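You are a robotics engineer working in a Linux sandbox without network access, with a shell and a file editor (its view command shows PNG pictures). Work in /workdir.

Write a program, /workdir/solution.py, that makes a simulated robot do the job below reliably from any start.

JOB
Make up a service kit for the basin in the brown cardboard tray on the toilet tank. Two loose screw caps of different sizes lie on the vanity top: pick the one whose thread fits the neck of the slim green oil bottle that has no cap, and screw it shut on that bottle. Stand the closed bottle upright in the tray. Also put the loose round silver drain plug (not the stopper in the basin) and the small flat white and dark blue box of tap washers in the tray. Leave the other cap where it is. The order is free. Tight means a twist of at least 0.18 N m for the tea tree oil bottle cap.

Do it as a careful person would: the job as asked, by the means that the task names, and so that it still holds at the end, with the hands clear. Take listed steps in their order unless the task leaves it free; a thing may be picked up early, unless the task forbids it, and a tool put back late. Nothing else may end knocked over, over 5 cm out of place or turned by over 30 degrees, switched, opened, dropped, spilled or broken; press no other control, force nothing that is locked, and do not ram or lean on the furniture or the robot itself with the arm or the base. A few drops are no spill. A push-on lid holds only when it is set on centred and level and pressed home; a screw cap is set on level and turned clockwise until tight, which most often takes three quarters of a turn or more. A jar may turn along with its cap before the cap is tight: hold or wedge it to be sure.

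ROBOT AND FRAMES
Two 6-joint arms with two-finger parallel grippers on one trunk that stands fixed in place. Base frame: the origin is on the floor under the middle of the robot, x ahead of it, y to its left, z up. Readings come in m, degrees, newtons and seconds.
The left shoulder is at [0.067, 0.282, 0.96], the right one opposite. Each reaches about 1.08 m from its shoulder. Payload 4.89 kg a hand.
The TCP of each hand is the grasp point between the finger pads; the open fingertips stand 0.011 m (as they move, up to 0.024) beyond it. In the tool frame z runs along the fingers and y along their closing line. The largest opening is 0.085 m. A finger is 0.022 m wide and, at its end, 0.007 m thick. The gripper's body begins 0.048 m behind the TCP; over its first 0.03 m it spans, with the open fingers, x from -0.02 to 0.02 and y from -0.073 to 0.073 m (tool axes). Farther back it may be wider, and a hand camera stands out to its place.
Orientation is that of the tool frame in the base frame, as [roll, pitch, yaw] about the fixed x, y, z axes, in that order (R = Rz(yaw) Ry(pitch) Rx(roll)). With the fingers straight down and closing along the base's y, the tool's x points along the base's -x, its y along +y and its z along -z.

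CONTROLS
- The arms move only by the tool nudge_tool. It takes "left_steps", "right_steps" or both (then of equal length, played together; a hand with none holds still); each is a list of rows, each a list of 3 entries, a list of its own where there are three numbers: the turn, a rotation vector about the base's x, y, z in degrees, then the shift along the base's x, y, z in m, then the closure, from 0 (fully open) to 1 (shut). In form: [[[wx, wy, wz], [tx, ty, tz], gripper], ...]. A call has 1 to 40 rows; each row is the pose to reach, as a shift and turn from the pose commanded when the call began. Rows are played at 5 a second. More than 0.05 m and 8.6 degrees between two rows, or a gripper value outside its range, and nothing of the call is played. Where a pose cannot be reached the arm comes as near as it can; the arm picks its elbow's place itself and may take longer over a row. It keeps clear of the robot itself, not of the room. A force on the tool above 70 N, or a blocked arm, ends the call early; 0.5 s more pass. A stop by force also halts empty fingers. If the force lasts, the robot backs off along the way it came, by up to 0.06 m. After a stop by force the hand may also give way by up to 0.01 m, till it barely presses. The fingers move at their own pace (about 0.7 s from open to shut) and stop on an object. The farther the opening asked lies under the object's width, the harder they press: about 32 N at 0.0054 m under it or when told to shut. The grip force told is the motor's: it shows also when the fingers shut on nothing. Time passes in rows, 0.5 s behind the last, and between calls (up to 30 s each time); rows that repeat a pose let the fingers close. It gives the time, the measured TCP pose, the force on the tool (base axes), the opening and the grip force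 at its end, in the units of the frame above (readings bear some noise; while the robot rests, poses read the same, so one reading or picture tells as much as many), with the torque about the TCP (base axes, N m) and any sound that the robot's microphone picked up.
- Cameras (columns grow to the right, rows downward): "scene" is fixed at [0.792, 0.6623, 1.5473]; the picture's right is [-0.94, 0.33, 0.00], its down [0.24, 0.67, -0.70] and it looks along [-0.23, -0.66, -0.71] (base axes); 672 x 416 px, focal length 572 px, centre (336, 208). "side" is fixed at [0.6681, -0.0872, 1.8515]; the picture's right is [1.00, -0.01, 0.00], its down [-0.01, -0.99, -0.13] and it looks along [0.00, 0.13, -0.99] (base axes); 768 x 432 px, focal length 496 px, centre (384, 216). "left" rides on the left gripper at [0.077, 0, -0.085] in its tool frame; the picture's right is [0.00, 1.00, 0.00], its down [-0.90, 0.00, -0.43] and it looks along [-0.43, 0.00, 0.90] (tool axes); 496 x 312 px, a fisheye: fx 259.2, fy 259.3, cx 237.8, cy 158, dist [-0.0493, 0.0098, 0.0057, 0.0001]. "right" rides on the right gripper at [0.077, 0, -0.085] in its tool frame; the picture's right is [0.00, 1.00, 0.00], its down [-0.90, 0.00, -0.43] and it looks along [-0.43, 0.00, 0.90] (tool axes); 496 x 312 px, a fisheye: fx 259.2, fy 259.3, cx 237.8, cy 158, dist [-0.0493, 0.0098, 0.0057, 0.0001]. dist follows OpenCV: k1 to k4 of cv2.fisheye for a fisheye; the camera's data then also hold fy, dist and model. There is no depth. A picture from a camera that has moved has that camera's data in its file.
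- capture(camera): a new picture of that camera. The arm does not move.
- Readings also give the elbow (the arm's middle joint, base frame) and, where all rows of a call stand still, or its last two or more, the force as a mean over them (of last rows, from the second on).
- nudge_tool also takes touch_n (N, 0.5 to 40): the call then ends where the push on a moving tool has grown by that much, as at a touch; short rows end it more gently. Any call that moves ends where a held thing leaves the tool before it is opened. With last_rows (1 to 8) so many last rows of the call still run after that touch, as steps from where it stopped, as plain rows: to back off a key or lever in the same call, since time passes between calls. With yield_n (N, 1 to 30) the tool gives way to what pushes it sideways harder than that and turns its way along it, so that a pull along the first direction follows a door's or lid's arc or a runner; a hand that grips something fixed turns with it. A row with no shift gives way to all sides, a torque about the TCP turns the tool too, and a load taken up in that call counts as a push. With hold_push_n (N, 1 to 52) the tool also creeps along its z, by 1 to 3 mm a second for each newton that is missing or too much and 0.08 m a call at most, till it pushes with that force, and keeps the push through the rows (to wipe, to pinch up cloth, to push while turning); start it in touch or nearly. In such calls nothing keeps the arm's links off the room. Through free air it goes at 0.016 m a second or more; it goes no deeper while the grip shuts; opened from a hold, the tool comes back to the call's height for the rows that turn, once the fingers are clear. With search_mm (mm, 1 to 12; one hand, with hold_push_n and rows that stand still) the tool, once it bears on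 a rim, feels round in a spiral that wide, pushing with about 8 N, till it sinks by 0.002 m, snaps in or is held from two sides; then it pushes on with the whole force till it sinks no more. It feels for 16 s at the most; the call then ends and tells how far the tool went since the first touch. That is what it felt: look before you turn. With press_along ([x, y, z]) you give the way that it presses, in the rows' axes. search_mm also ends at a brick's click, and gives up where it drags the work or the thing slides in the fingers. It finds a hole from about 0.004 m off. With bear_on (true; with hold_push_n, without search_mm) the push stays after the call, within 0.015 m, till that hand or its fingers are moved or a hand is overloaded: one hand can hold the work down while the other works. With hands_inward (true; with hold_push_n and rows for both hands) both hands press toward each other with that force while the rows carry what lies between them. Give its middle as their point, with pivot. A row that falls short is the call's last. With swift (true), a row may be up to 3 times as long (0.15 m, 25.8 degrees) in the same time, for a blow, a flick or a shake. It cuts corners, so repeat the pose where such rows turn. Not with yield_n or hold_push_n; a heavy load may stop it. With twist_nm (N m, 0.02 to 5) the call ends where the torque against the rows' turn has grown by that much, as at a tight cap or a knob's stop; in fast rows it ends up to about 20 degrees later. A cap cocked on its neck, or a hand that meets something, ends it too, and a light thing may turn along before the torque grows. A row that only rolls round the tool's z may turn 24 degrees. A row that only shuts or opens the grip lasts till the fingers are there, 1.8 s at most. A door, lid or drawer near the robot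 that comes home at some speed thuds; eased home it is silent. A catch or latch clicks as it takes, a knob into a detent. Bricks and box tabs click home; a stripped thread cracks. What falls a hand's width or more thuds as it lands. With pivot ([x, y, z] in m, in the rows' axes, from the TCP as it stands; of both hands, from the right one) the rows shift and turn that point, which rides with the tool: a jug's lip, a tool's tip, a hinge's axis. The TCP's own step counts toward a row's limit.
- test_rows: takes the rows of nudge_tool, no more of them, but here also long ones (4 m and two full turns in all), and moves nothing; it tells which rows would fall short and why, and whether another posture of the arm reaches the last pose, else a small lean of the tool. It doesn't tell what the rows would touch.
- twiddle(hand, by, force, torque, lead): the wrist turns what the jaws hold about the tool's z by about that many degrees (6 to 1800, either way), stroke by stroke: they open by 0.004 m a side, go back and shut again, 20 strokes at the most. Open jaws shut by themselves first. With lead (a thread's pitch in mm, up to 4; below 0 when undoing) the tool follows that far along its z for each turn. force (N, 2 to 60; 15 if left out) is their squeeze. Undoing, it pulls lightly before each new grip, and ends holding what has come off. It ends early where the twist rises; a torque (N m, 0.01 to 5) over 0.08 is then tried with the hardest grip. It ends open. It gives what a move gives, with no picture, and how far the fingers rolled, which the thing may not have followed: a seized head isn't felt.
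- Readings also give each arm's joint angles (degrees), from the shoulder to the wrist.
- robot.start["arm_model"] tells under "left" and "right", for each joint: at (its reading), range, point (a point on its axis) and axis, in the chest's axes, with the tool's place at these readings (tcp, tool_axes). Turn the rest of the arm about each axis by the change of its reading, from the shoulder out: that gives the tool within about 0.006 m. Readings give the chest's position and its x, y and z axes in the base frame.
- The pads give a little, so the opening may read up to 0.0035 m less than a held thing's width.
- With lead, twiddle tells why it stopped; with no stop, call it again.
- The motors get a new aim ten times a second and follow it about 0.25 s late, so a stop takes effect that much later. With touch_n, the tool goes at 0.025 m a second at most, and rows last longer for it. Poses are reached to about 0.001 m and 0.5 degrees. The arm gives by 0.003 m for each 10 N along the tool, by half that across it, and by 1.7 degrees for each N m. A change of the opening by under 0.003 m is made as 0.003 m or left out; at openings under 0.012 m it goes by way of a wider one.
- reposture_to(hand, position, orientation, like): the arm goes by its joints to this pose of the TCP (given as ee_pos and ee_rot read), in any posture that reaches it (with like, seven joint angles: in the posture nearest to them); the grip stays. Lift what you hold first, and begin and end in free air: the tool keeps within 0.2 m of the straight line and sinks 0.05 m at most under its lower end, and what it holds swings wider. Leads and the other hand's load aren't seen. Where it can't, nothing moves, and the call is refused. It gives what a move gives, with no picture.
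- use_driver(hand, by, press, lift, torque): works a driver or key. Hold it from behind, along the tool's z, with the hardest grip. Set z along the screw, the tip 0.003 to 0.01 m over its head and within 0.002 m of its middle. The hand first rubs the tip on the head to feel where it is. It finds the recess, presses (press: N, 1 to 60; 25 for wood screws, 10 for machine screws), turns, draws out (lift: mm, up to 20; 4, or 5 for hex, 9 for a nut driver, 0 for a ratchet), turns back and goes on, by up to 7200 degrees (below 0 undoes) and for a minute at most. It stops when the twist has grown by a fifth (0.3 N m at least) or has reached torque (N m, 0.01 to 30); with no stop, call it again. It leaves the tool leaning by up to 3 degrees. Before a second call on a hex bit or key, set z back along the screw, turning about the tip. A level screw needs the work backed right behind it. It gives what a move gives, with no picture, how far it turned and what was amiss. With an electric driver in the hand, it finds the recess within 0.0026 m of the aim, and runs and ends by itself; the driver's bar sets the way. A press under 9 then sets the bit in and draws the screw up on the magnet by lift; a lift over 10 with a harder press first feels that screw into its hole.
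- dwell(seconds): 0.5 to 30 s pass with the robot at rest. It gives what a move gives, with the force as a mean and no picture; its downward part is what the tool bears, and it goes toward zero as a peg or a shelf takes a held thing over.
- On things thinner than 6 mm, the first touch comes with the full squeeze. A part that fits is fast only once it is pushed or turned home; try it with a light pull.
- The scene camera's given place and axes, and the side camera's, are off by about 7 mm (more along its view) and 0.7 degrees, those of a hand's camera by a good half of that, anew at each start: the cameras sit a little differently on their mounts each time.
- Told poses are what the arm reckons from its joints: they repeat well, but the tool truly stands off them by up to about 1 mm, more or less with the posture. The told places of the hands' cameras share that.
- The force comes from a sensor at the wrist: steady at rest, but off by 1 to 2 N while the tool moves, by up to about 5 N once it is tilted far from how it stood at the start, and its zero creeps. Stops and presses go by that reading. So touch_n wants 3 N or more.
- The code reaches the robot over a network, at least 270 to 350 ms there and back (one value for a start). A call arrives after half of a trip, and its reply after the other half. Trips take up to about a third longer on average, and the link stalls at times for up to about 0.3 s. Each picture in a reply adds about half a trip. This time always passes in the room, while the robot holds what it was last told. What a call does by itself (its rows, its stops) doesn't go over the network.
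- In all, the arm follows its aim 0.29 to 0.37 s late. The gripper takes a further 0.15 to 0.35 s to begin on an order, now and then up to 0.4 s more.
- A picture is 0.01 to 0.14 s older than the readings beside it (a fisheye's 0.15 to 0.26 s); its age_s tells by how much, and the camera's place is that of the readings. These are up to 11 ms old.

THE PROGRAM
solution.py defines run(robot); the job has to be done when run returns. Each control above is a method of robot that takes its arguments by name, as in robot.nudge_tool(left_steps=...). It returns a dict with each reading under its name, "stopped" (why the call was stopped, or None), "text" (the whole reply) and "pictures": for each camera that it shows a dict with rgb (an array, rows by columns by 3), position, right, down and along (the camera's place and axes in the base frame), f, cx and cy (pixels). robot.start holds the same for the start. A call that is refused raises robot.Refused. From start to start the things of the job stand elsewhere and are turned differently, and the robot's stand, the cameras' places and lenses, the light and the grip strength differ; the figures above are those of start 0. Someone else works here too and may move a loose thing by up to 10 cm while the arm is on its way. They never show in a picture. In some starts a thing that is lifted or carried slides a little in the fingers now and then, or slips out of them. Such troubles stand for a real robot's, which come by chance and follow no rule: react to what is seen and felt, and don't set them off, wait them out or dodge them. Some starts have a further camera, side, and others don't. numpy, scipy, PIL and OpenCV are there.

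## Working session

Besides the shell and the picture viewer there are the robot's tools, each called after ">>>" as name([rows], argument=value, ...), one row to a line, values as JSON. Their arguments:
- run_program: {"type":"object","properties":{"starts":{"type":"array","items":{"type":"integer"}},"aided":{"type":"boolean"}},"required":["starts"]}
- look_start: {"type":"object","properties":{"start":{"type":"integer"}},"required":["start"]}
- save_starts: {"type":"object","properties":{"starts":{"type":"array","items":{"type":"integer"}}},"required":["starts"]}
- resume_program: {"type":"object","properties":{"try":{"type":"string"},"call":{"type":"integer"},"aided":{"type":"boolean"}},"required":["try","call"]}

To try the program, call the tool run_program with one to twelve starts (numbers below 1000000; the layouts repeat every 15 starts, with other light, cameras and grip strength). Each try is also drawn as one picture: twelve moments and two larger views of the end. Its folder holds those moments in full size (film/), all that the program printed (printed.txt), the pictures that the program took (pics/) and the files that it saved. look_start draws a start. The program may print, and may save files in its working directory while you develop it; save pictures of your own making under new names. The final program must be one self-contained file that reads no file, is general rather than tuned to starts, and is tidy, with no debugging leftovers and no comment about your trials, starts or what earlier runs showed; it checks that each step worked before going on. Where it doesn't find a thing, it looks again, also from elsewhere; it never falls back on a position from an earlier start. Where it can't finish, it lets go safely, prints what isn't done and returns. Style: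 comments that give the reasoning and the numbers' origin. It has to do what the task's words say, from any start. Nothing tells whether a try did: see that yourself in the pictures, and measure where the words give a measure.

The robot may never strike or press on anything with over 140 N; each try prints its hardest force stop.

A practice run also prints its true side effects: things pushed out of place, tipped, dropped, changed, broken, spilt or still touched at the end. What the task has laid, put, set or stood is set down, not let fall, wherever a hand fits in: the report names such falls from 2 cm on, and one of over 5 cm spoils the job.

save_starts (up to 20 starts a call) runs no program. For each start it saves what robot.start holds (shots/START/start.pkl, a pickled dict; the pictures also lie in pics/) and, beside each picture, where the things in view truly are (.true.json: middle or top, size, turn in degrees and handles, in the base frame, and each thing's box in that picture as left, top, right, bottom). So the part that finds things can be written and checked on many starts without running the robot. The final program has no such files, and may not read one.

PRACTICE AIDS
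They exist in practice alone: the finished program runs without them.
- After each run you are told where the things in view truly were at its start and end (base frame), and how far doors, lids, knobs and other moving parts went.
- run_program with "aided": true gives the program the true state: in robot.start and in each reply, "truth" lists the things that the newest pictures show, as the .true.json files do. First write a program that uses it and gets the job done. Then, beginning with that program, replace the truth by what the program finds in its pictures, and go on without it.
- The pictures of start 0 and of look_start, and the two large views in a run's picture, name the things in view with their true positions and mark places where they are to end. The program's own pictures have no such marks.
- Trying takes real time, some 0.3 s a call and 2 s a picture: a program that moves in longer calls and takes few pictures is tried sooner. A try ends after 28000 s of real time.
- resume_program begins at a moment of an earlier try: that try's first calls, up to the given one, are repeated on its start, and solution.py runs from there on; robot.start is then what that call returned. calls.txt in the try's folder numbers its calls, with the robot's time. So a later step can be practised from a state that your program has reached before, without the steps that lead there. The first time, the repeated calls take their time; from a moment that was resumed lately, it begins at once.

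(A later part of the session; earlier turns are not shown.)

```bash
cd /workdir && sed -n 900,1230p solution.py
```

```text
MIDDLE = (0.20, 0.09)       # of the free strip of the vanity, between its edge and the basin
STAND = (0.18, 0.12)        # on the vanity: there both hands reach the standing bottle
# Along the tray the plug, the bottle and the box lie 0.03 apart, with the bottle nearer the robot for reach.
SLOTS = {'plug': (0.0, -0.088), 'closed bottle': (-0.02, -0.008), 'box': (0.0, 0.078)}
# Where the right hand goes to look, and its yaw; on the vanity also the middle of the part that it sees best.
VANITY_VIEWS = [((0.12, 0.06, 0.24), 10, (0.21, 0.15)), ((0.24, 0.06, 0.20), 0, (0.22, 0.15)),
                ((0.08, 0.12, 0.19), 50, (0.15, 0.15)), ((0.06, 0.24, 0.24), 60, (0.12, 0.36))]
TRAY_VIEWS = [((-0.115, 0, 0.25), 0), ((-0.10, -0.06, 0.23), 25), ((-0.10, 0.05, 0.23), -25)]
STROKE = 150                # the wrist rolls 175 to either side; this leaves some for the last tightening
TIGHT = 0.26                # N m: 0.18 is asked, the reading is noisy by 0.02, and the hold slips near 0.4
TIGHT_ENOUGH = 0.21         # where the fingers slip before that


class Job:
    """What is known of the room, and the steps of the job."""

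    def __init__(self, robot):
        readings = dict(robot.start)
        self.robot = robot
        self.left, self.right = Hand(robot, readings, 'left'), Hand(robot, readings, 'right')
        self.vanity = self.tray = None
        self.things = {}                # by name, the things that rest where they were last seen
        self.loose = ['bottle', 'box', 'plug', 'wide cap', 'cap']       # all that is to be looked for
        self.delivered = set()          # set down in the tray by hand
        self.margin = MARGIN

    # ---- The room ----

    def obstacles(self, hand, *but):
        other = self.left if hand is self.right else self.right
        return self.surroundings(*but) + [OtherHand(other.tcp, other.tool, other.width)]

    def surroundings(self, *but):
        """The furniture by its measured offsets, and the loose things."""
        blocks = [
            Block(self.vanity, (BASKET_FOOT - 0.006, 0.6), (-0.05, 0.175), 0.90),       # it leans out over its foot
            Block(self.vanity, (BASKET_FOOT, 0.6), (-0.04, 0.175), 1.04),               # the bottles in it
            Block(self.vanity, (0.365, 0.6), (0.23, 0.8), 0.96),            # soap and tap
            Block(self.vanity, (0.585, 1.0), (-1.0, 1.0), 2.0),             # wall
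            Basin(self.vanity)]
        if self.tray:
            blocks += [Block(self.tray, TRAY_HALF[0] * np.array([-1, 1]), TRAY_HALF[1] * np.array([-1, 1]), TRAY_RIM,
                             hollow=True),
                       Block(self.tray, (-0.08, 0.1), (-0.4, -0.195), 0.85)]            # jug
        return blocks + [Block.of(thing) for name, thing in self.things.items() if name not in but]

    def on_vanity(self, thing):
        """On the flat of the top, which leaves out the stopper in the basin."""
        x, y, _ = self.vanity.local(thing.at)
        return 0 < x < BASKET_FOOT and y > 0 and Basin(self.vanity).beside(thing.at) > -0.01

    def in_tray(self, thing):
        return (np.abs(self.tray.local(thing.at)[:2]) < TRAY_HALF).all()

    def vanity_places(self, near):
        """Places on the vanity, nearest first: 0.06 from its edges, and with room for a hand round bottle and cap."""
        places = [self.vanity.world((x, y, 0))
                  for x in np.arange(0.06, 0.35, 0.02) for y in np.arange(0.06, 0.23, 0.02)]
        return sorted(filter(lambda place: self.away_from(place, 'bottle', 'cap'), places),
                      key=lambda place: np.linalg.norm(self.vanity.local(place)[:2] - near))

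    def away_from(self, place, *names):
        return all(Block.of(self.things[name]).distance(place) > 0.07 for name in names if name in self.things)

    # ---- Getting about ----

    def shape(self, hand):
        """The hand and what it holds, as points in the tool's frame."""
        held = [hand.grasp.to_tool(outline(hand.grasp.name))] if hand.grasp else []
        return np.concatenate([hand_points(hand.width)] + held)

    def routes(self, hand, tcp, tool):
        """Ways there that keep clear of everything, lowest first; only their ends may be tight."""
        points = self.shape(hand)
        obstacles = self.obstacles(hand) + [Block(self.vanity, (0, 0.6), (0, 1.0), TOP)]
        ends = [(hand.tcp, hand.tool), (tcp, tool)]
        room_at_ends = clearances(points, ends, obstacles)
        if room_at_ends[1] < 0.002 or not hand.may_reach(tcp, tool):
            return
        # Between the vanity and the tray the way leads round the basket's front corner.
        corners = [[(0.31, 0.02), (0.35, -0.11)], [(0.25, 0.0), (0.30, -0.16)]]
        detours = [[]] + [corner[::1 if tcp[1] < hand.tcp[1] else -1] for corner in corners]
        rises = (0, 0.02, 0.05, 0.09, 0.14, 0.22)
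        for wanted, rise, detour, drop in itertools.product((0.02, 0.008), rises, detours, (0, 1)):
            level = [hand.tcp, *(self.vanity.world((*xy, 0)) for xy in detour)] + [tcp] * drop
            poses = hand.glide([(x, y, hand.tcp[2] + rise) for x, y, _ in level] + [tcp], tool)
            places = np.array([place for place, _ in poses])
            needed = np.min([room + 0.2 * np.linalg.norm(places - place, axis=1)
                             for room, (place, _) in zip(room_at_ends, ends)], 0)
            if (all(hand.may_reach(*pose) for pose in poses[2:])
                    and (clearances(points, poses, obstacles) > np.minimum(needed, wanted) - 0.002).all()):
                yield poses

    def get_to(self, hand, tcp, tool, next_poses=()):
        """Go there if the arm can, and can go on through the next poses; otherwise stay and return false."""
        for poses in itertools.islice(self.routes(hand, tcp, tool), 2):
            if hand.can_follow(poses + list(next_poses)):
                hand.follow(poses)
                return True
        return False

    def travel(self, hand, tcp, tool):
        if not self.get_to(hand, tcp, tool):
            raise Setback(f'the {hand.side} hand has no free way')

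    def rest(self, hand):
        tcp = REST[hand.side]
        if np.linalg.norm(hand.tcp - tcp) > 0.01 and not self.get_to(hand, tcp, DOWN):
            hand.feel(np.r_[hand.tcp[:2], tcp[2]], 15)
            hand.unwind(tcp)

    def room_for(self, hand, grasp, thing, obstacles):
        """The clearance of the open hand on its way to or from the thing, and of the thing if it is being put."""
        tcp, tool = grasp.on(thing)
        points = hand_points(JAWS[thing.name][0])
        if not hand.may_reach(tcp, tool) or (points @ tool[2]).min() + tcp[2] < thing.at[2] - 0.002:
            return -1.0
        room = clearances(points, [(tcp - back * tool[:, 2], tool) for back in (0, STANDOFF / 2, STANDOFF)], obstacles)
        if hand.grasp:
            # What is put down has to leave room for the fingers of later picks, too.
            room = np.r_[room, clearances(grasp.to_tool(outline(thing.name)), [(tcp, tool)], obstacles) / 2]
        return room.min()

    def roomy(self, hand, options, obstacles):
        """The (grasp, thing) options that have room: first those with plenty, in the given order, then the tighter."""
        tight = []
        for option in options:
            room = self.room_for(hand, *option, obstacles)
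            if room > 0.010:
                yield option
            elif room > self.margin:
                tight.append((room, option))
        enough = max((room for room, _ in tight), default=0) - 0.0015
        yield from (option for _, option in sorted(tight, key=lambda entry: -min(entry[0], enough)))

    def approach(self, hand, options, obstacles):
        """Go to just before the first option that has room and is in reach, and return it."""
        for grasp, thing in itertools.islice(self.roomy(hand, options, obstacles), 25):
            tcp, tool = grasp.on(thing)
            if self.get_to(hand, tcp + LIFT * Z if hand.grasp else tcp - STANDOFF * tool[:, 2], tool, [(tcp, tool)]):
                return grasp, thing
        raise Setback(f'there is no room for the {hand.side} hand')

    def can_take(self, hand, thing, ways, *ignored):
        return any(self.roomy(hand, [(way, thing) for way in ways(thing)], self.obstacles(hand, thing.name, *ignored)))

    # ---- Finding ----

    def find_vanity(self):
        """At the height at which the hands begin, the way is free of all furniture."""
        for x, y in [(0.47, 0.15), (0.42, 0.08), (0.50, 0.22)]:
            self.right.move(np.array([x, y, 1.05]), DOWN, 0.03)
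            vanity = spot(self.right.look(), ['vanity'], np.array([x - 0.08, y - 0.05, TOP]), 0.14)
            if vanity:
                return vanity
        raise Setback('the vanity is not to be seen')

    def calibrate(self, hand):
        """Find the camera's true place, with the white basin behind the fingers."""
        hand.mount, hand.opening, fits = 0 * Z, 0.04, []
        for x, y, yaw in [(0.08, 0.17, 55), (0.06, 0.16, 75), (0.14, 0.14, 75), (0.06, 0.12, 45)]:
            if self.get_to(hand, self.vanity.world((x, y, 0.18)), hand_turn(yaw)):
                fits.append(mount_error(hand.look()))
                if fits[-1][1] > 0.85:
                    break
        error, quality = max(fits, key=lambda fit: fit[1], default=(None, 0))
        if quality < 0.6:
            raise Setback(f'the {hand.side} camera does not see its fingers')
        hand.mount, hand.opening = error, FULL_OPENING

    def get_bearings(self):
        """Find the vanity, roughly at first and again with the camera made true, and then the tray."""
        self.left.move(REST['left'], DOWN, 0.03)
        self.vanity = self.find_vanity()
        self.calibrate(self.right)
        self.vanity = self.find_vanity()
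        for x, y in [(0.34, -0.30), (0.30, -0.22), (0.30, -0.38)]:
            if not self.tray:
                self.travel(self.right, self.vanity.world((x, y, 0.20)), DOWN)
                self.tray = spot(self.right.look(), ['tray'], self.vanity.world((x + 0.12, y, TRAY_FLOOR - TOP)), 0.12)
        if not self.tray:
            raise Setback('the tray is not to be seen')
        self.calibrate(self.left)

    def sight(self, view, name, around, radius):
        """Look for a thing round a point of the vanity or the tray, but not where another is known to be."""
        supported = self.on_vanity if around[2] > TRAY_RIM else self.in_tray
        known = self.things.get(name)
        taken = [Block.of(thing) for thing in self.things.values() if thing is not known]
        kinds = [name, f'lying {name}'] if name.endswith('bottle') else [name]
        thing = spot(view, kinds, around, radius,
                     lambda thing: supported(thing) and all(block.distance(thing.at) > 0.007 for block in taken),
                     known if known and known.at[2] == around[2] else None)
        return right_way_round(view, thing, known) if thing and name == 'cap' else thing

    def take_stock(self, view, around, radius):
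        """Note all the things that the view shows round a point, and return their names."""
        seen = set()
        for name in self.loose:
            known = self.things.get(name)
            thing = None if name in self.delivered and around[2] > TRAY_RIM else self.sight(view, name, around, radius)
            if thing:
                seen.add(name)
                # From afar a cap looks the same whichever way up: what was seen close by still holds.
                if not (name == 'cap' and known and np.linalg.norm(known.at - thing.at) < 0.006):
                    self.things[name] = thing
        return seen

    def see_again(self, hand, name):
        """Look for a thing round the place where it was, from where the hand is."""
        thing = self.sight(hand.look(), name, self.things[name].at, 0.12)
        if not thing:
            del self.things[name]
            raise Setback(f'the {name} is not where it should be')
        self.things[name] = thing
        return thing

    def find(self, name):
        """Look from one place after another till the thing is seen; it may have been moved or dropped."""
        views = [(self.vanity.world(place), hand_turn(yaw), self.vanity.world((*middle, 0)), 0.22)
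                 for place, yaw, middle in VANITY_VIEWS]
        if name == 'box':
            views[:2] = views[1::-1]            # it lies at the back
        first = 0 if name in self.delivered else 2
        views[first:first] = [(self.tray.world(place), hand_turn(yaw), self.tray.at, 0.15) for place, yaw in TRAY_VIEWS]
        hand = self.right
        self.rest(self.left)
        hand.opening = FULL_OPENING
        for tcp, tool, around, radius in views:
            if self.get_to(hand, tcp, tool) and name in self.take_stock(hand.look(), around, radius):
                return self.things[name]
        # Something may have been taken for another thing, or be noted where it no longer is: begin afresh.
        self.things = {other: thing for other, thing in self.things.items() if other in self.delivered - {name}}
        self.delivered.discard(name)
        raise Setback(f'the {name} is not to be seen')

    def is_free(self, name, ways, *ignored):
        """Whether the right hand can take the thing. Only a close look can say no: a far one is off by some mm."""
        hand, thing = self.right, self.things.get(name) or self.find(name)
        self.rest(self.left)
        if self.can_take(hand, thing, ways, *ignored):
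            return True
        above = np.r_[thing.at[:2], Block.of(thing).top + 0.065]
        if any(self.get_to(hand, above, hand_turn(yaw, pitch)) for pitch in (0, -20) for yaw in (0, 60, -60)):
            thing = self.see_again(hand, name)
        return self.can_take(hand, thing, ways, *ignored)

    # ---- Picking and putting ----

    def aim(self, hand, name, ways):
        """Bring the open hand just before a thing. `ways` gives the grasps for the place where it is."""
        hand.set_jaws(JAWS[name][0])
        for _ in range(6):
            aimed = self.things[name]
            grasp, _ = self.approach(hand, [(way, aimed) for way in ways(aimed)], self.obstacles(hand, name))
            # The thing may have been moved meanwhile, so go on only when a close look agrees with the aim.
            thing = self.see_again(hand, name)
            if len(PATTERNS[thing.kind].yaws) == 1:
                thing = replace(thing, yaw=aimed.yaw)
            if (thing.kind == aimed.kind and np.linalg.norm(thing.at - aimed.at) < 0.005
                    and abs(wrap(thing.yaw - aimed.yaw)) < 4
                    and self.room_for(hand, grasp, thing, self.obstacles(hand, name)) > self.margin / 2):
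                tcp, tool = grasp.on(thing)
                hand.move(tcp - 0.8 * STANDOFF * tool[:, 2], tool)
                return grasp, thing
        raise Setback(f'the {name} does not keep still')

    def take(self, hand, name, ways):
        """Close the fingers on a thing."""
        opening, _, grip = JAWS[name]
        grasp, thing = self.aim(hand, name, ways)
        tcp, _ = grasp.on(thing)
        try:
            if hand.feel(tcp, 5) and np.linalg.norm(hand.tcp - tcp) > 0.003:
                self.margin = min(self.margin + 0.004, 0.010)
                raise Setback(f'the fingers met something at the {name}')
            still, quality, _ = refine(hand.look(), thing)
            if quality < 0.3 or np.linalg.norm(still.at - thing.at) > 0.004:
                raise Setback(f'the {name} has moved')
            hand.set_jaws(grip)
            if abs(hand.width - grasp.width) > 0.003:
                raise Setback(f'the grip on the {name} has the wrong width')
        except Setback:
            hand.release(opening)
            raise
        hand.grasp, self.margin = grasp, MARGIN

    def lift(self, hand):
        del self.things[hand.grasp.name]
        self.delivered.discard(hand.grasp.name)
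        hand.move(hand.tcp + LIFT * Z, step=0.01)

    def bring(self, hand, goals):
        """Bring the held thing to just above the first of the goals that has room, and return that."""
        return self.approach(hand, ((hand.grasp, goal) for goal in goals), self.obstacles(hand))[1]

    def set_down(self, hand, goal):
        """Lower the held thing by touch onto the goal below it, let go, and see that it is there."""
        name, into_tray = goal.name, goal.at[2] < TRAY_RIM
        if goal.kind in ('bottle', 'closed bottle'):
            # It topples from 9 degrees on, so see how it hangs: it may have slid or swung in the fingers.
            down = -hand.grasp.axes[:, 2]
            slides = (0, 0.012, 0.024) if hand.grasp.by_body else (0, 0.008)
            guesses = [np.array([s * down[0], s * down[2], tilt]) for s in slides for tilt in (0, 8, -8)]
            seen, quality = grasp_seen(hand.look(), hand.grasp, guesses, [0.004, 0.004, 3])
            if quality > 0.35:
                hand.grasp = seen
            tcp, tool = hand.grasp.on(goal)
            hand.move(np.r_[tcp[:2], max(hand.tcp[2], tcp[2] + 0.008)], tool)
        tcp, _ = hand.grasp.on(goal)
        hand.feel(tcp - 0.03 * Z, 4)
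        if hand.tcp[2] > tcp[2] + 0.003:
            # It has met the support early, by one edge: a firmer push lays it flat before the fingers open.
            hand.feel(tcp - 0.003 * Z, 10)
        if into_tray and hand.tcp[2] > tcp[2] + 0.022:
            hand.move(hand.tcp + STANDOFF * Z)
            raise Setback(f'the {name} has met something above the floor of the tray')
        self.things[name] = goal
        if into_tray:
            self.delivered.add(name)
        hand.release(JAWS[name][0])
        if self.see_again(hand, name).upright != goal.upright:
            raise Setback(f'the {name} has toppled')

    def put_aside(self, hand, near=MIDDLE):
        """Set the held thing down on the vanity; one that lies gets its top towards the robot, if there is room."""
        kind = hand.grasp.kind
        self.set_down(hand, self.bring(hand, (
            Thing(kind, place, 180 + yaw) if kind.startswith('lying') else hand.grasp.thing_at(kind, place, yaw)
            for place in self.vanity_places(near) for yaw in (0, 45, 90, -45, 135, -90, 180, -135))))
```

```bash
cd /workdir && sed -n 1230,1540p solution.py; for d in runs/038_start2*; do echo "== $d"; cat $d/printed.txt; done
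```

```text
    def let_go(self):
        """Put down whatever the hands hold, on the vanity, and bring them to rest."""
        for hand in (self.right, self.left):
            for _ in range(3):
                try:
                    if hand.grasp and hand.grasp.name in self.things:
                        hand.release(JAWS[hand.grasp.name][0])
                    elif hand.grasp:
                        self.put_aside(hand)
                    if self.vanity:
                        self.rest(hand)
                    break
                except (Setback, self.robot.Refused) as why:
                    print(f'While letting go: {why}.')

    def persist(self, step, *args):
        """Do a step; after a setback free both hands and begin it again. True once it has worked."""
        for _ in range(TRIES):
            try:
                if any(hand.grasp and hand.grasp.name not in self.things for hand in (self.left, self.right)):
                    raise Setback('a hand is not free')
                step(*args)
                return True
            except (Setback, self.robot.Refused) as why:
                print(f'Setback: {why}.')
                self.let_go()
        return False

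    # ---- Making room ----

    def way_out(self, thing, directions):
        """The short shift in one of the directions that gives the thing most room, and keeps it from the edges."""
        (foot, axes), obstacles = thing.frame(), self.obstacles(self.right, thing.name)
        shifts = [length * direction for length in (0.04, 0.025) for direction in directions]
        return max((shift for shift in shifts if self.vanity.local(thing.at + shift)[:2].min() > 0.04), default=0 * Z,
                   key=lambda shift: clearances(outline(thing.name), [(foot + shift, axes)], obstacles)[0])

    def roll_clear(self, name):
        """Shift a round thing that has fetched up against something; between the fingers it cannot roll away."""
        hand, self.margin = self.right, MARGIN
        grasp, thing = self.aim(hand, name, straddles)
        tcp, tool = grasp.on(thing)
        shift = self.way_out(thing, (tool[:, 1], -tool[:, 1]))
        hand.feel(tcp, 5)
        hand.feel(hand.tcp + 1.2 * shift, 5)            # a fifth more for the play between the fingers
        hand.release(hand.opening)
        self.see_again(hand, name)

    def draw_box_clear(self):
        """Where the fingers have no room round the box, draw it onto the free top with a fingertip on its lid."""
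        hand, box = self.right, self.things['box']
        shift = self.way_out(box, [turn(Z, angle)[0] for angle in range(0, 360, 30)])
        hand.set_jaws(0.0)
        for yaw, pitch in itertools.product((0, 45, -45, 90), (-25, -35)):
            tool = hand_turn(yaw, pitch)
            tcp = box.at + BOX_HEIGHT * Z - fingertip(0.0) * tool[:, 2]
            if self.get_to(hand, tcp + 0.025 * Z, tool, [(tcp, tool)]):
                if hand.feel(tcp - 0.005 * Z, 4):
                    hand.play([(0 * Z, share * shift) for share in np.linspace(0, 1, 11)], hold_push_n=6,
                              press_along=[0, 0, -1])
                hand.move(hand.tcp + STANDOFF * Z)
                self.find('box')
                return

    # ---- The bottle and its cap ----

    def stand_bottle(self, name):
        """The left hand stands the bottle up; where it cannot get at it, the right one first shifts it."""
        hand = self.right
        for _ in range(4):
            bottle = self.things.get(name) or self.find(name)
            if bottle.upright:
                return
            self.rest(hand)
            if self.on_vanity(bottle) and self.can_take(self.left, bottle, tipping_grasps):
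                return self.tip_bottle(name)
            if self.is_free(name, level_grasps):
                self.take(hand, name, level_grasps)
                self.lift(hand)
                goals = (Thing(f'lying {name}', place, yaw)
                         for place in self.vanity_places(STAND) for yaw in (0, -150, 150))
                self.set_down(hand, self.bring(hand, goals))
            elif not self.things[name].upright:
                self.roll_clear(name)
        raise Setback(f'the {name} lies out of reach')

    def tip_bottle(self, name):
        """Take the lying bottle, swing it round level, and tip it up with its foot just above the vanity.

        Its neck points at the basket while it tips: should it slip, it falls along the free top and not over an edge.
        """
        hand = self.left
        self.take(hand, name, tipping_grasps)
        self.lift(hand)
        obstacles = self.obstacles(hand)
        goals = (stand.moved(0, 0, yaw) for stand in self.stands(name) for yaw in (0, 20, -20))
        for _, goal in itertools.islice(self.roomy(hand, ((hand.grasp, goal) for goal in goals), obstacles), 25):
            poses = hand.tipping(goal)
            if clearances(self.shape(hand), poses, obstacles).min() > MARGIN and hand.can_follow(poses):
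                hand.follow(poses)
                return self.set_down(hand, goal)
        raise Setback('there is no room to stand the bottle up')

    def holds(self, bottle):
        """The left hand's holds on the standing bottle that leave the right hand room at both it and the cap."""
        if not (bottle.upright and self.right.may_reach(bottle.at + 0.21 * Z, DOWN)):
            return
        cap = self.things.get('cap')
        for hold in side_grasps(bottle):
            obstacles = self.surroundings(bottle.name, 'cap')
            if self.room_for(self.left, hold, bottle, obstacles) > MARGIN:
                obstacles += [Block.of(bottle), OtherHand(*hold.on(bottle), hold.width)]
                # The cap's place is known to a few mm only, so ask for more than the least room.
                if not cap or any(self.room_for(self.right, way, cap, obstacles) > 2 * MARGIN
                                  for way in self.cap_grasps(cap)):
                    yield hold

    def stands(self, name):
        """The bottle at each place where it can be held to be capped, nearest to the usual one first."""
        bottles = (Thing(name, place, self.vanity.yaw) for place in self.vanity_places(STAND))
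        return (bottle for bottle in bottles if any(self.holds(bottle)))

    def hold_bottle(self):
        """Stand the bottle on the vanity and hold it from the side, which keeps its neck at a known height."""
        hand = self.left
        self.stand_bottle('bottle')
        self.rest(self.right)
        if not self.can_take(hand, self.things['bottle'], self.holds):
            self.take(hand, 'bottle', lambda bottle: side_grasps(bottle) + hand.top_grasps(bottle))
            self.lift(hand)
            self.set_down(hand, self.bring(hand, (hand.grasp.thing_at('bottle', stand.at, yaw)
                                                  for stand in self.stands('bottle') for yaw in (75, 0, -45))))
        self.take(hand, 'bottle', self.holds)

    def ready_cap(self):
        """See to it that the cap stands on its open end, where the right hand can take it from straight above."""
        hand = self.right
        for _ in range(4):
            if self.is_free('cap', self.cap_grasps, 'bottle') and any(self.stands('bottle')):
                return
            if not self.can_take(hand, self.things['cap'], self.leaning_grasps):
                self.roll_clear('cap')
                continue
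            self.take(hand, 'cap', self.leaning_grasps)
            self.lift(hand)
            hand.grasp = quarter_turned(hand.grasp)
            self.put_aside(hand, (0.10, 0.08))
        raise Setback('the cap will not stand')

    def cap_grasps(self, cap):
        return grasps(cap, self.right.facing(cap.at), [0]) if cap.upright else []

    def leaning_grasps(self, cap):
        return grasps(cap, self.right.facing(cap.at), (35, -35))

    def seat_cap(self):
        """Set the held cap over the neck, till it rests on the thread."""
        hand, left = self.right, self.left
        bottle = self.things['bottle']
        tool = hand_turn(hand.facing(bottle.at) + STROKE)
        for _ in range(3):
            # From a little aside the camera sees both the cap and, against the white top, the neck.
            over = bottle.at + (BOTTLE_LENGTH + hand.grasp.foot[2] + 0.02) * Z
            self.travel(hand, over + 0.045 * tool[:, 1], tool)
            view = hand.look()
            seen, quality = grasp_seen(view, hand.grasp, [0 * Z], [0.0002, 0.003, 0.1])
            # Before a dark background only a third of its outline shows; above the pads it lets them shut further.
            if quality < 0.25 or not 0.024 < seen.foot[2] < 0.037 or hand.width < 0.0185:
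                raise Setback('the cap has slid in the fingers')
            view.hide_fingers(left.tcp, left.tool, left.width)
            measured, quality, _ = refine(view, bottle)
            if quality > 0.35 and np.linalg.norm(measured.at - bottle.at) < 0.006:
                bottle = measured
            on_rim = bottle.at + BOTTLE_LENGTH * Z - tool @ seen.foot
            for height in (0.012, 0.007):                       # the second, short move ends more exactly
                hand.move(on_rim + height * Z, tool)
            hand.feel(on_rim - (CAP_SEAT + 0.005) * Z, 4)
            seated = max(hand.tcp[2], on_rim[2]) - CAP_SEAT + 0.004
            if hand.tcp[2] > seated:
                hand.play([(0 * Z, 0 * Z)] * 2, hold_push_n=8, search_mm=6)
            if hand.tcp[2] < seated:
                return
            hand.move(np.r_[hand.tcp[:2], over[2]])
        raise Setback('the cap does not go onto the neck')

    def twist(self):
        """The torque with which the cap resists being screwed down, as the mean of three readings."""
        torques = []
        for _ in range(3):
            self.right.readings.update(self.robot.dwell(seconds=0.5))
            torques.append(self.right.reading('wrist_torque')[2])
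        return np.mean(torques)

    def regrip_cap(self, roll):
        hand = self.right
        grasp, hand.grasp = hand.grasp, None
        hand.set_jaws(0.032)
        hand.roll_to(roll, 20)
        hand.grasp = grasp
        hand.set_jaws(0.0)

    def screw_cap(self):
        """Turn the seated cap clockwise under a light push until it is tight."""
        hand, zero = self.right, self.twist()
        for stroke in range(3):
            if stroke:
                self.regrip_cap(STROKE)
            if hand.roll_to(-STROKE + 10, hold_push_n=5, twist_nm=0.15):
                if stroke == 0 and hand.roll > 0:
                    break                       # it resists within half a turn, so it is cocked
                # The stop comes late and springs back: go on in small steps, reading the twist at rest.
                twists = [self.twist() - zero]
                while twists[-1] < TIGHT and len(twists) < 10:
                    hand.roll_to(hand.roll - 3)
                    twists.append(self.twist() - zero)
                if max(twists) > TIGHT_ENOUGH:
                    return
                break
        self.take_cap_off()
        raise Setback('the cap did not come tight')

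    def take_cap_off(self):
        """Undo the cap until a light pull lifts it; if it never does, leave it on the neck."""
        hand = self.right
        for _ in range(4):
            hand.roll_to(STROKE + 10)
            if not hand.feel(hand.tcp + 0.03 * Z, 6):
                return
            self.regrip_cap(-STROKE + 10)
        hand.release(JAWS['cap'][0])

    def close_bottle(self):
        self.ready_cap()
        self.hold_bottle()
        self.take(self.right, 'cap', self.cap_grasps)
        self.lift(self.right)
        self.seat_cap()
        self.screw_cap()
        bottle = replace(self.things.pop('bottle'), kind='closed bottle')
        self.things['closed bottle'] = bottle = replace(bottle, at=np.r_[self.right.tcp[:2], TOP])
        self.loose = ['closed bottle', 'box', 'plug', 'wide cap']
        for hand in (self.left, self.right):
            hand.grasp = Grasp.of(bottle, hand.tcp, hand.tool)

    # ---- The kit ----

    def deliver(self, name):
        """Bring a thing to its place in the tray, unless it is seen to be there."""
        hand = self.right
        if self.left.grasp:
            self.left.release(JAWS[name][0])
        if not hand.grasp:
            thing = self.find(name)
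            if name in self.delivered and thing.upright and self.in_tray(thing):
                return
            if not thing.upright:
                self.stand_bottle(name)
                self.rest(self.left)
            if name == 'box' and not self.in_tray(thing) and not self.is_free(name, hand.top_grasps):
                self.draw_box_clear()
            self.take(hand, name, hand.top_grasps)
        self.lift(hand)
        for _ in range(3):
            goal = self.bring(hand, self.tray_goals(hand.grasp))
            tray = spot(hand.look(), ['tray'], self.tray.at, 0.10, expected=self.tray)
            if not tray or np.linalg.norm(tray.at - self.tray.at) < 0.008:
                return self.set_down(hand, goal)
            self.follow_tray(tray)
        raise Setback('the tray does not keep still')

    def tray_goals(self, grasp):
        """The held thing in its own slot, and then all over the tray, in case that is taken."""
        name, slot = grasp.name, SLOTS[grasp.name]
        grid = [(x, y) for x in (-0.03, -0.015, 0.0, 0.015) for y in np.arange(-0.11, 0.111, 0.02)]
        for x, y in sorted([slot, *grid], key=lambda xy: np.hypot(*np.subtract(xy, slot))):
            place = self.tray.world((x, y, 0))
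            if name == 'box':
                yield from (Thing(name, place, self.tray.yaw + yaw) for yaw in (0, 180, 90, -90))
            else:
                yield from (grasp.thing_at(name, place, yaw) for yaw in (0, 30, -30, 90, -90, 150, -150))

    def follow_tray(self, tray):
        """The tray has been moved, and with it what it holds."""
        for name, thing in self.things.items():
            if self.in_tray(thing):
                place = tray.world(self.tray.local(thing.at))
                self.things[name] = Thing(thing.kind, place, thing.yaw + tray.yaw - self.tray.yaw)
        self.tray = tray


def run(robot):
    job = Job(robot)
    if not job.persist(job.get_bearings):
        print('Not done: nothing was moved, since the vanity or the tray could not be made out.')
        return
    for name in ('plug', 'box'):
        job.persist(job.deliver, name)
    closed = job.persist(job.close_bottle)
    if closed:
        job.persist(job.deliver, 'closed bottle')
    # One more look at each: a later set-down may have disturbed it, or made room for another try.
    kit = [name for name in SLOTS if name in job.loose and job.persist(job.deliver, name)]
    job.let_go()
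    if not closed:
        print('Not done: the cap is not tight on the bottle.')
    for name in SLOTS:
        print(f'The {name} is in the tray.' if name in kit else f'Not done: the {name} is not in the tray.')
== runs/038_start212
The plug is in the tray.
The closed bottle is in the tray.
The box is in the tray.
== runs/038_start213
The plug is in the tray.
The closed bottle is in the tray.
The box is in the tray.
== runs/038_start214
The plug is in the tray.
The closed bottle is in the tray.
The box is in the tray.
== runs/038_start215
The plug is in the tray.
The closed bottle is in the tray.
The box is in the tray.
== runs/038_start216
Setback: the plug slipped out.
Setback: the plug slipped out.
The plug is in the tray.
The closed bottle is in the tray.
The box is in the tray.
== runs/038_start217
The plug is in the tray.
The closed bottle is in the tray.
The box is in the tray.
== runs/038_start218
The plug is in the tray.
The closed bottle is in the tray.
The box is in the tray.
== runs/038_start219
The plug is in the tray.
The closed bottle is in the tray.
The box is in the tray.
== runs/038_start220
The plug is in the tray.
The closed bottle is in the tray.
The box is in the tray.
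== runs/038_start221
The plug is in the tray.
The closed bottle is in the tray.
The box is in the tray.
== runs/038_start222
The plug is in the tray.
The closed bottle is in the tray.
The box is in the tray.
== runs/038_start223
The plug is in the tray.
The closed bottle is in the tray.
The box is in the tray.
```

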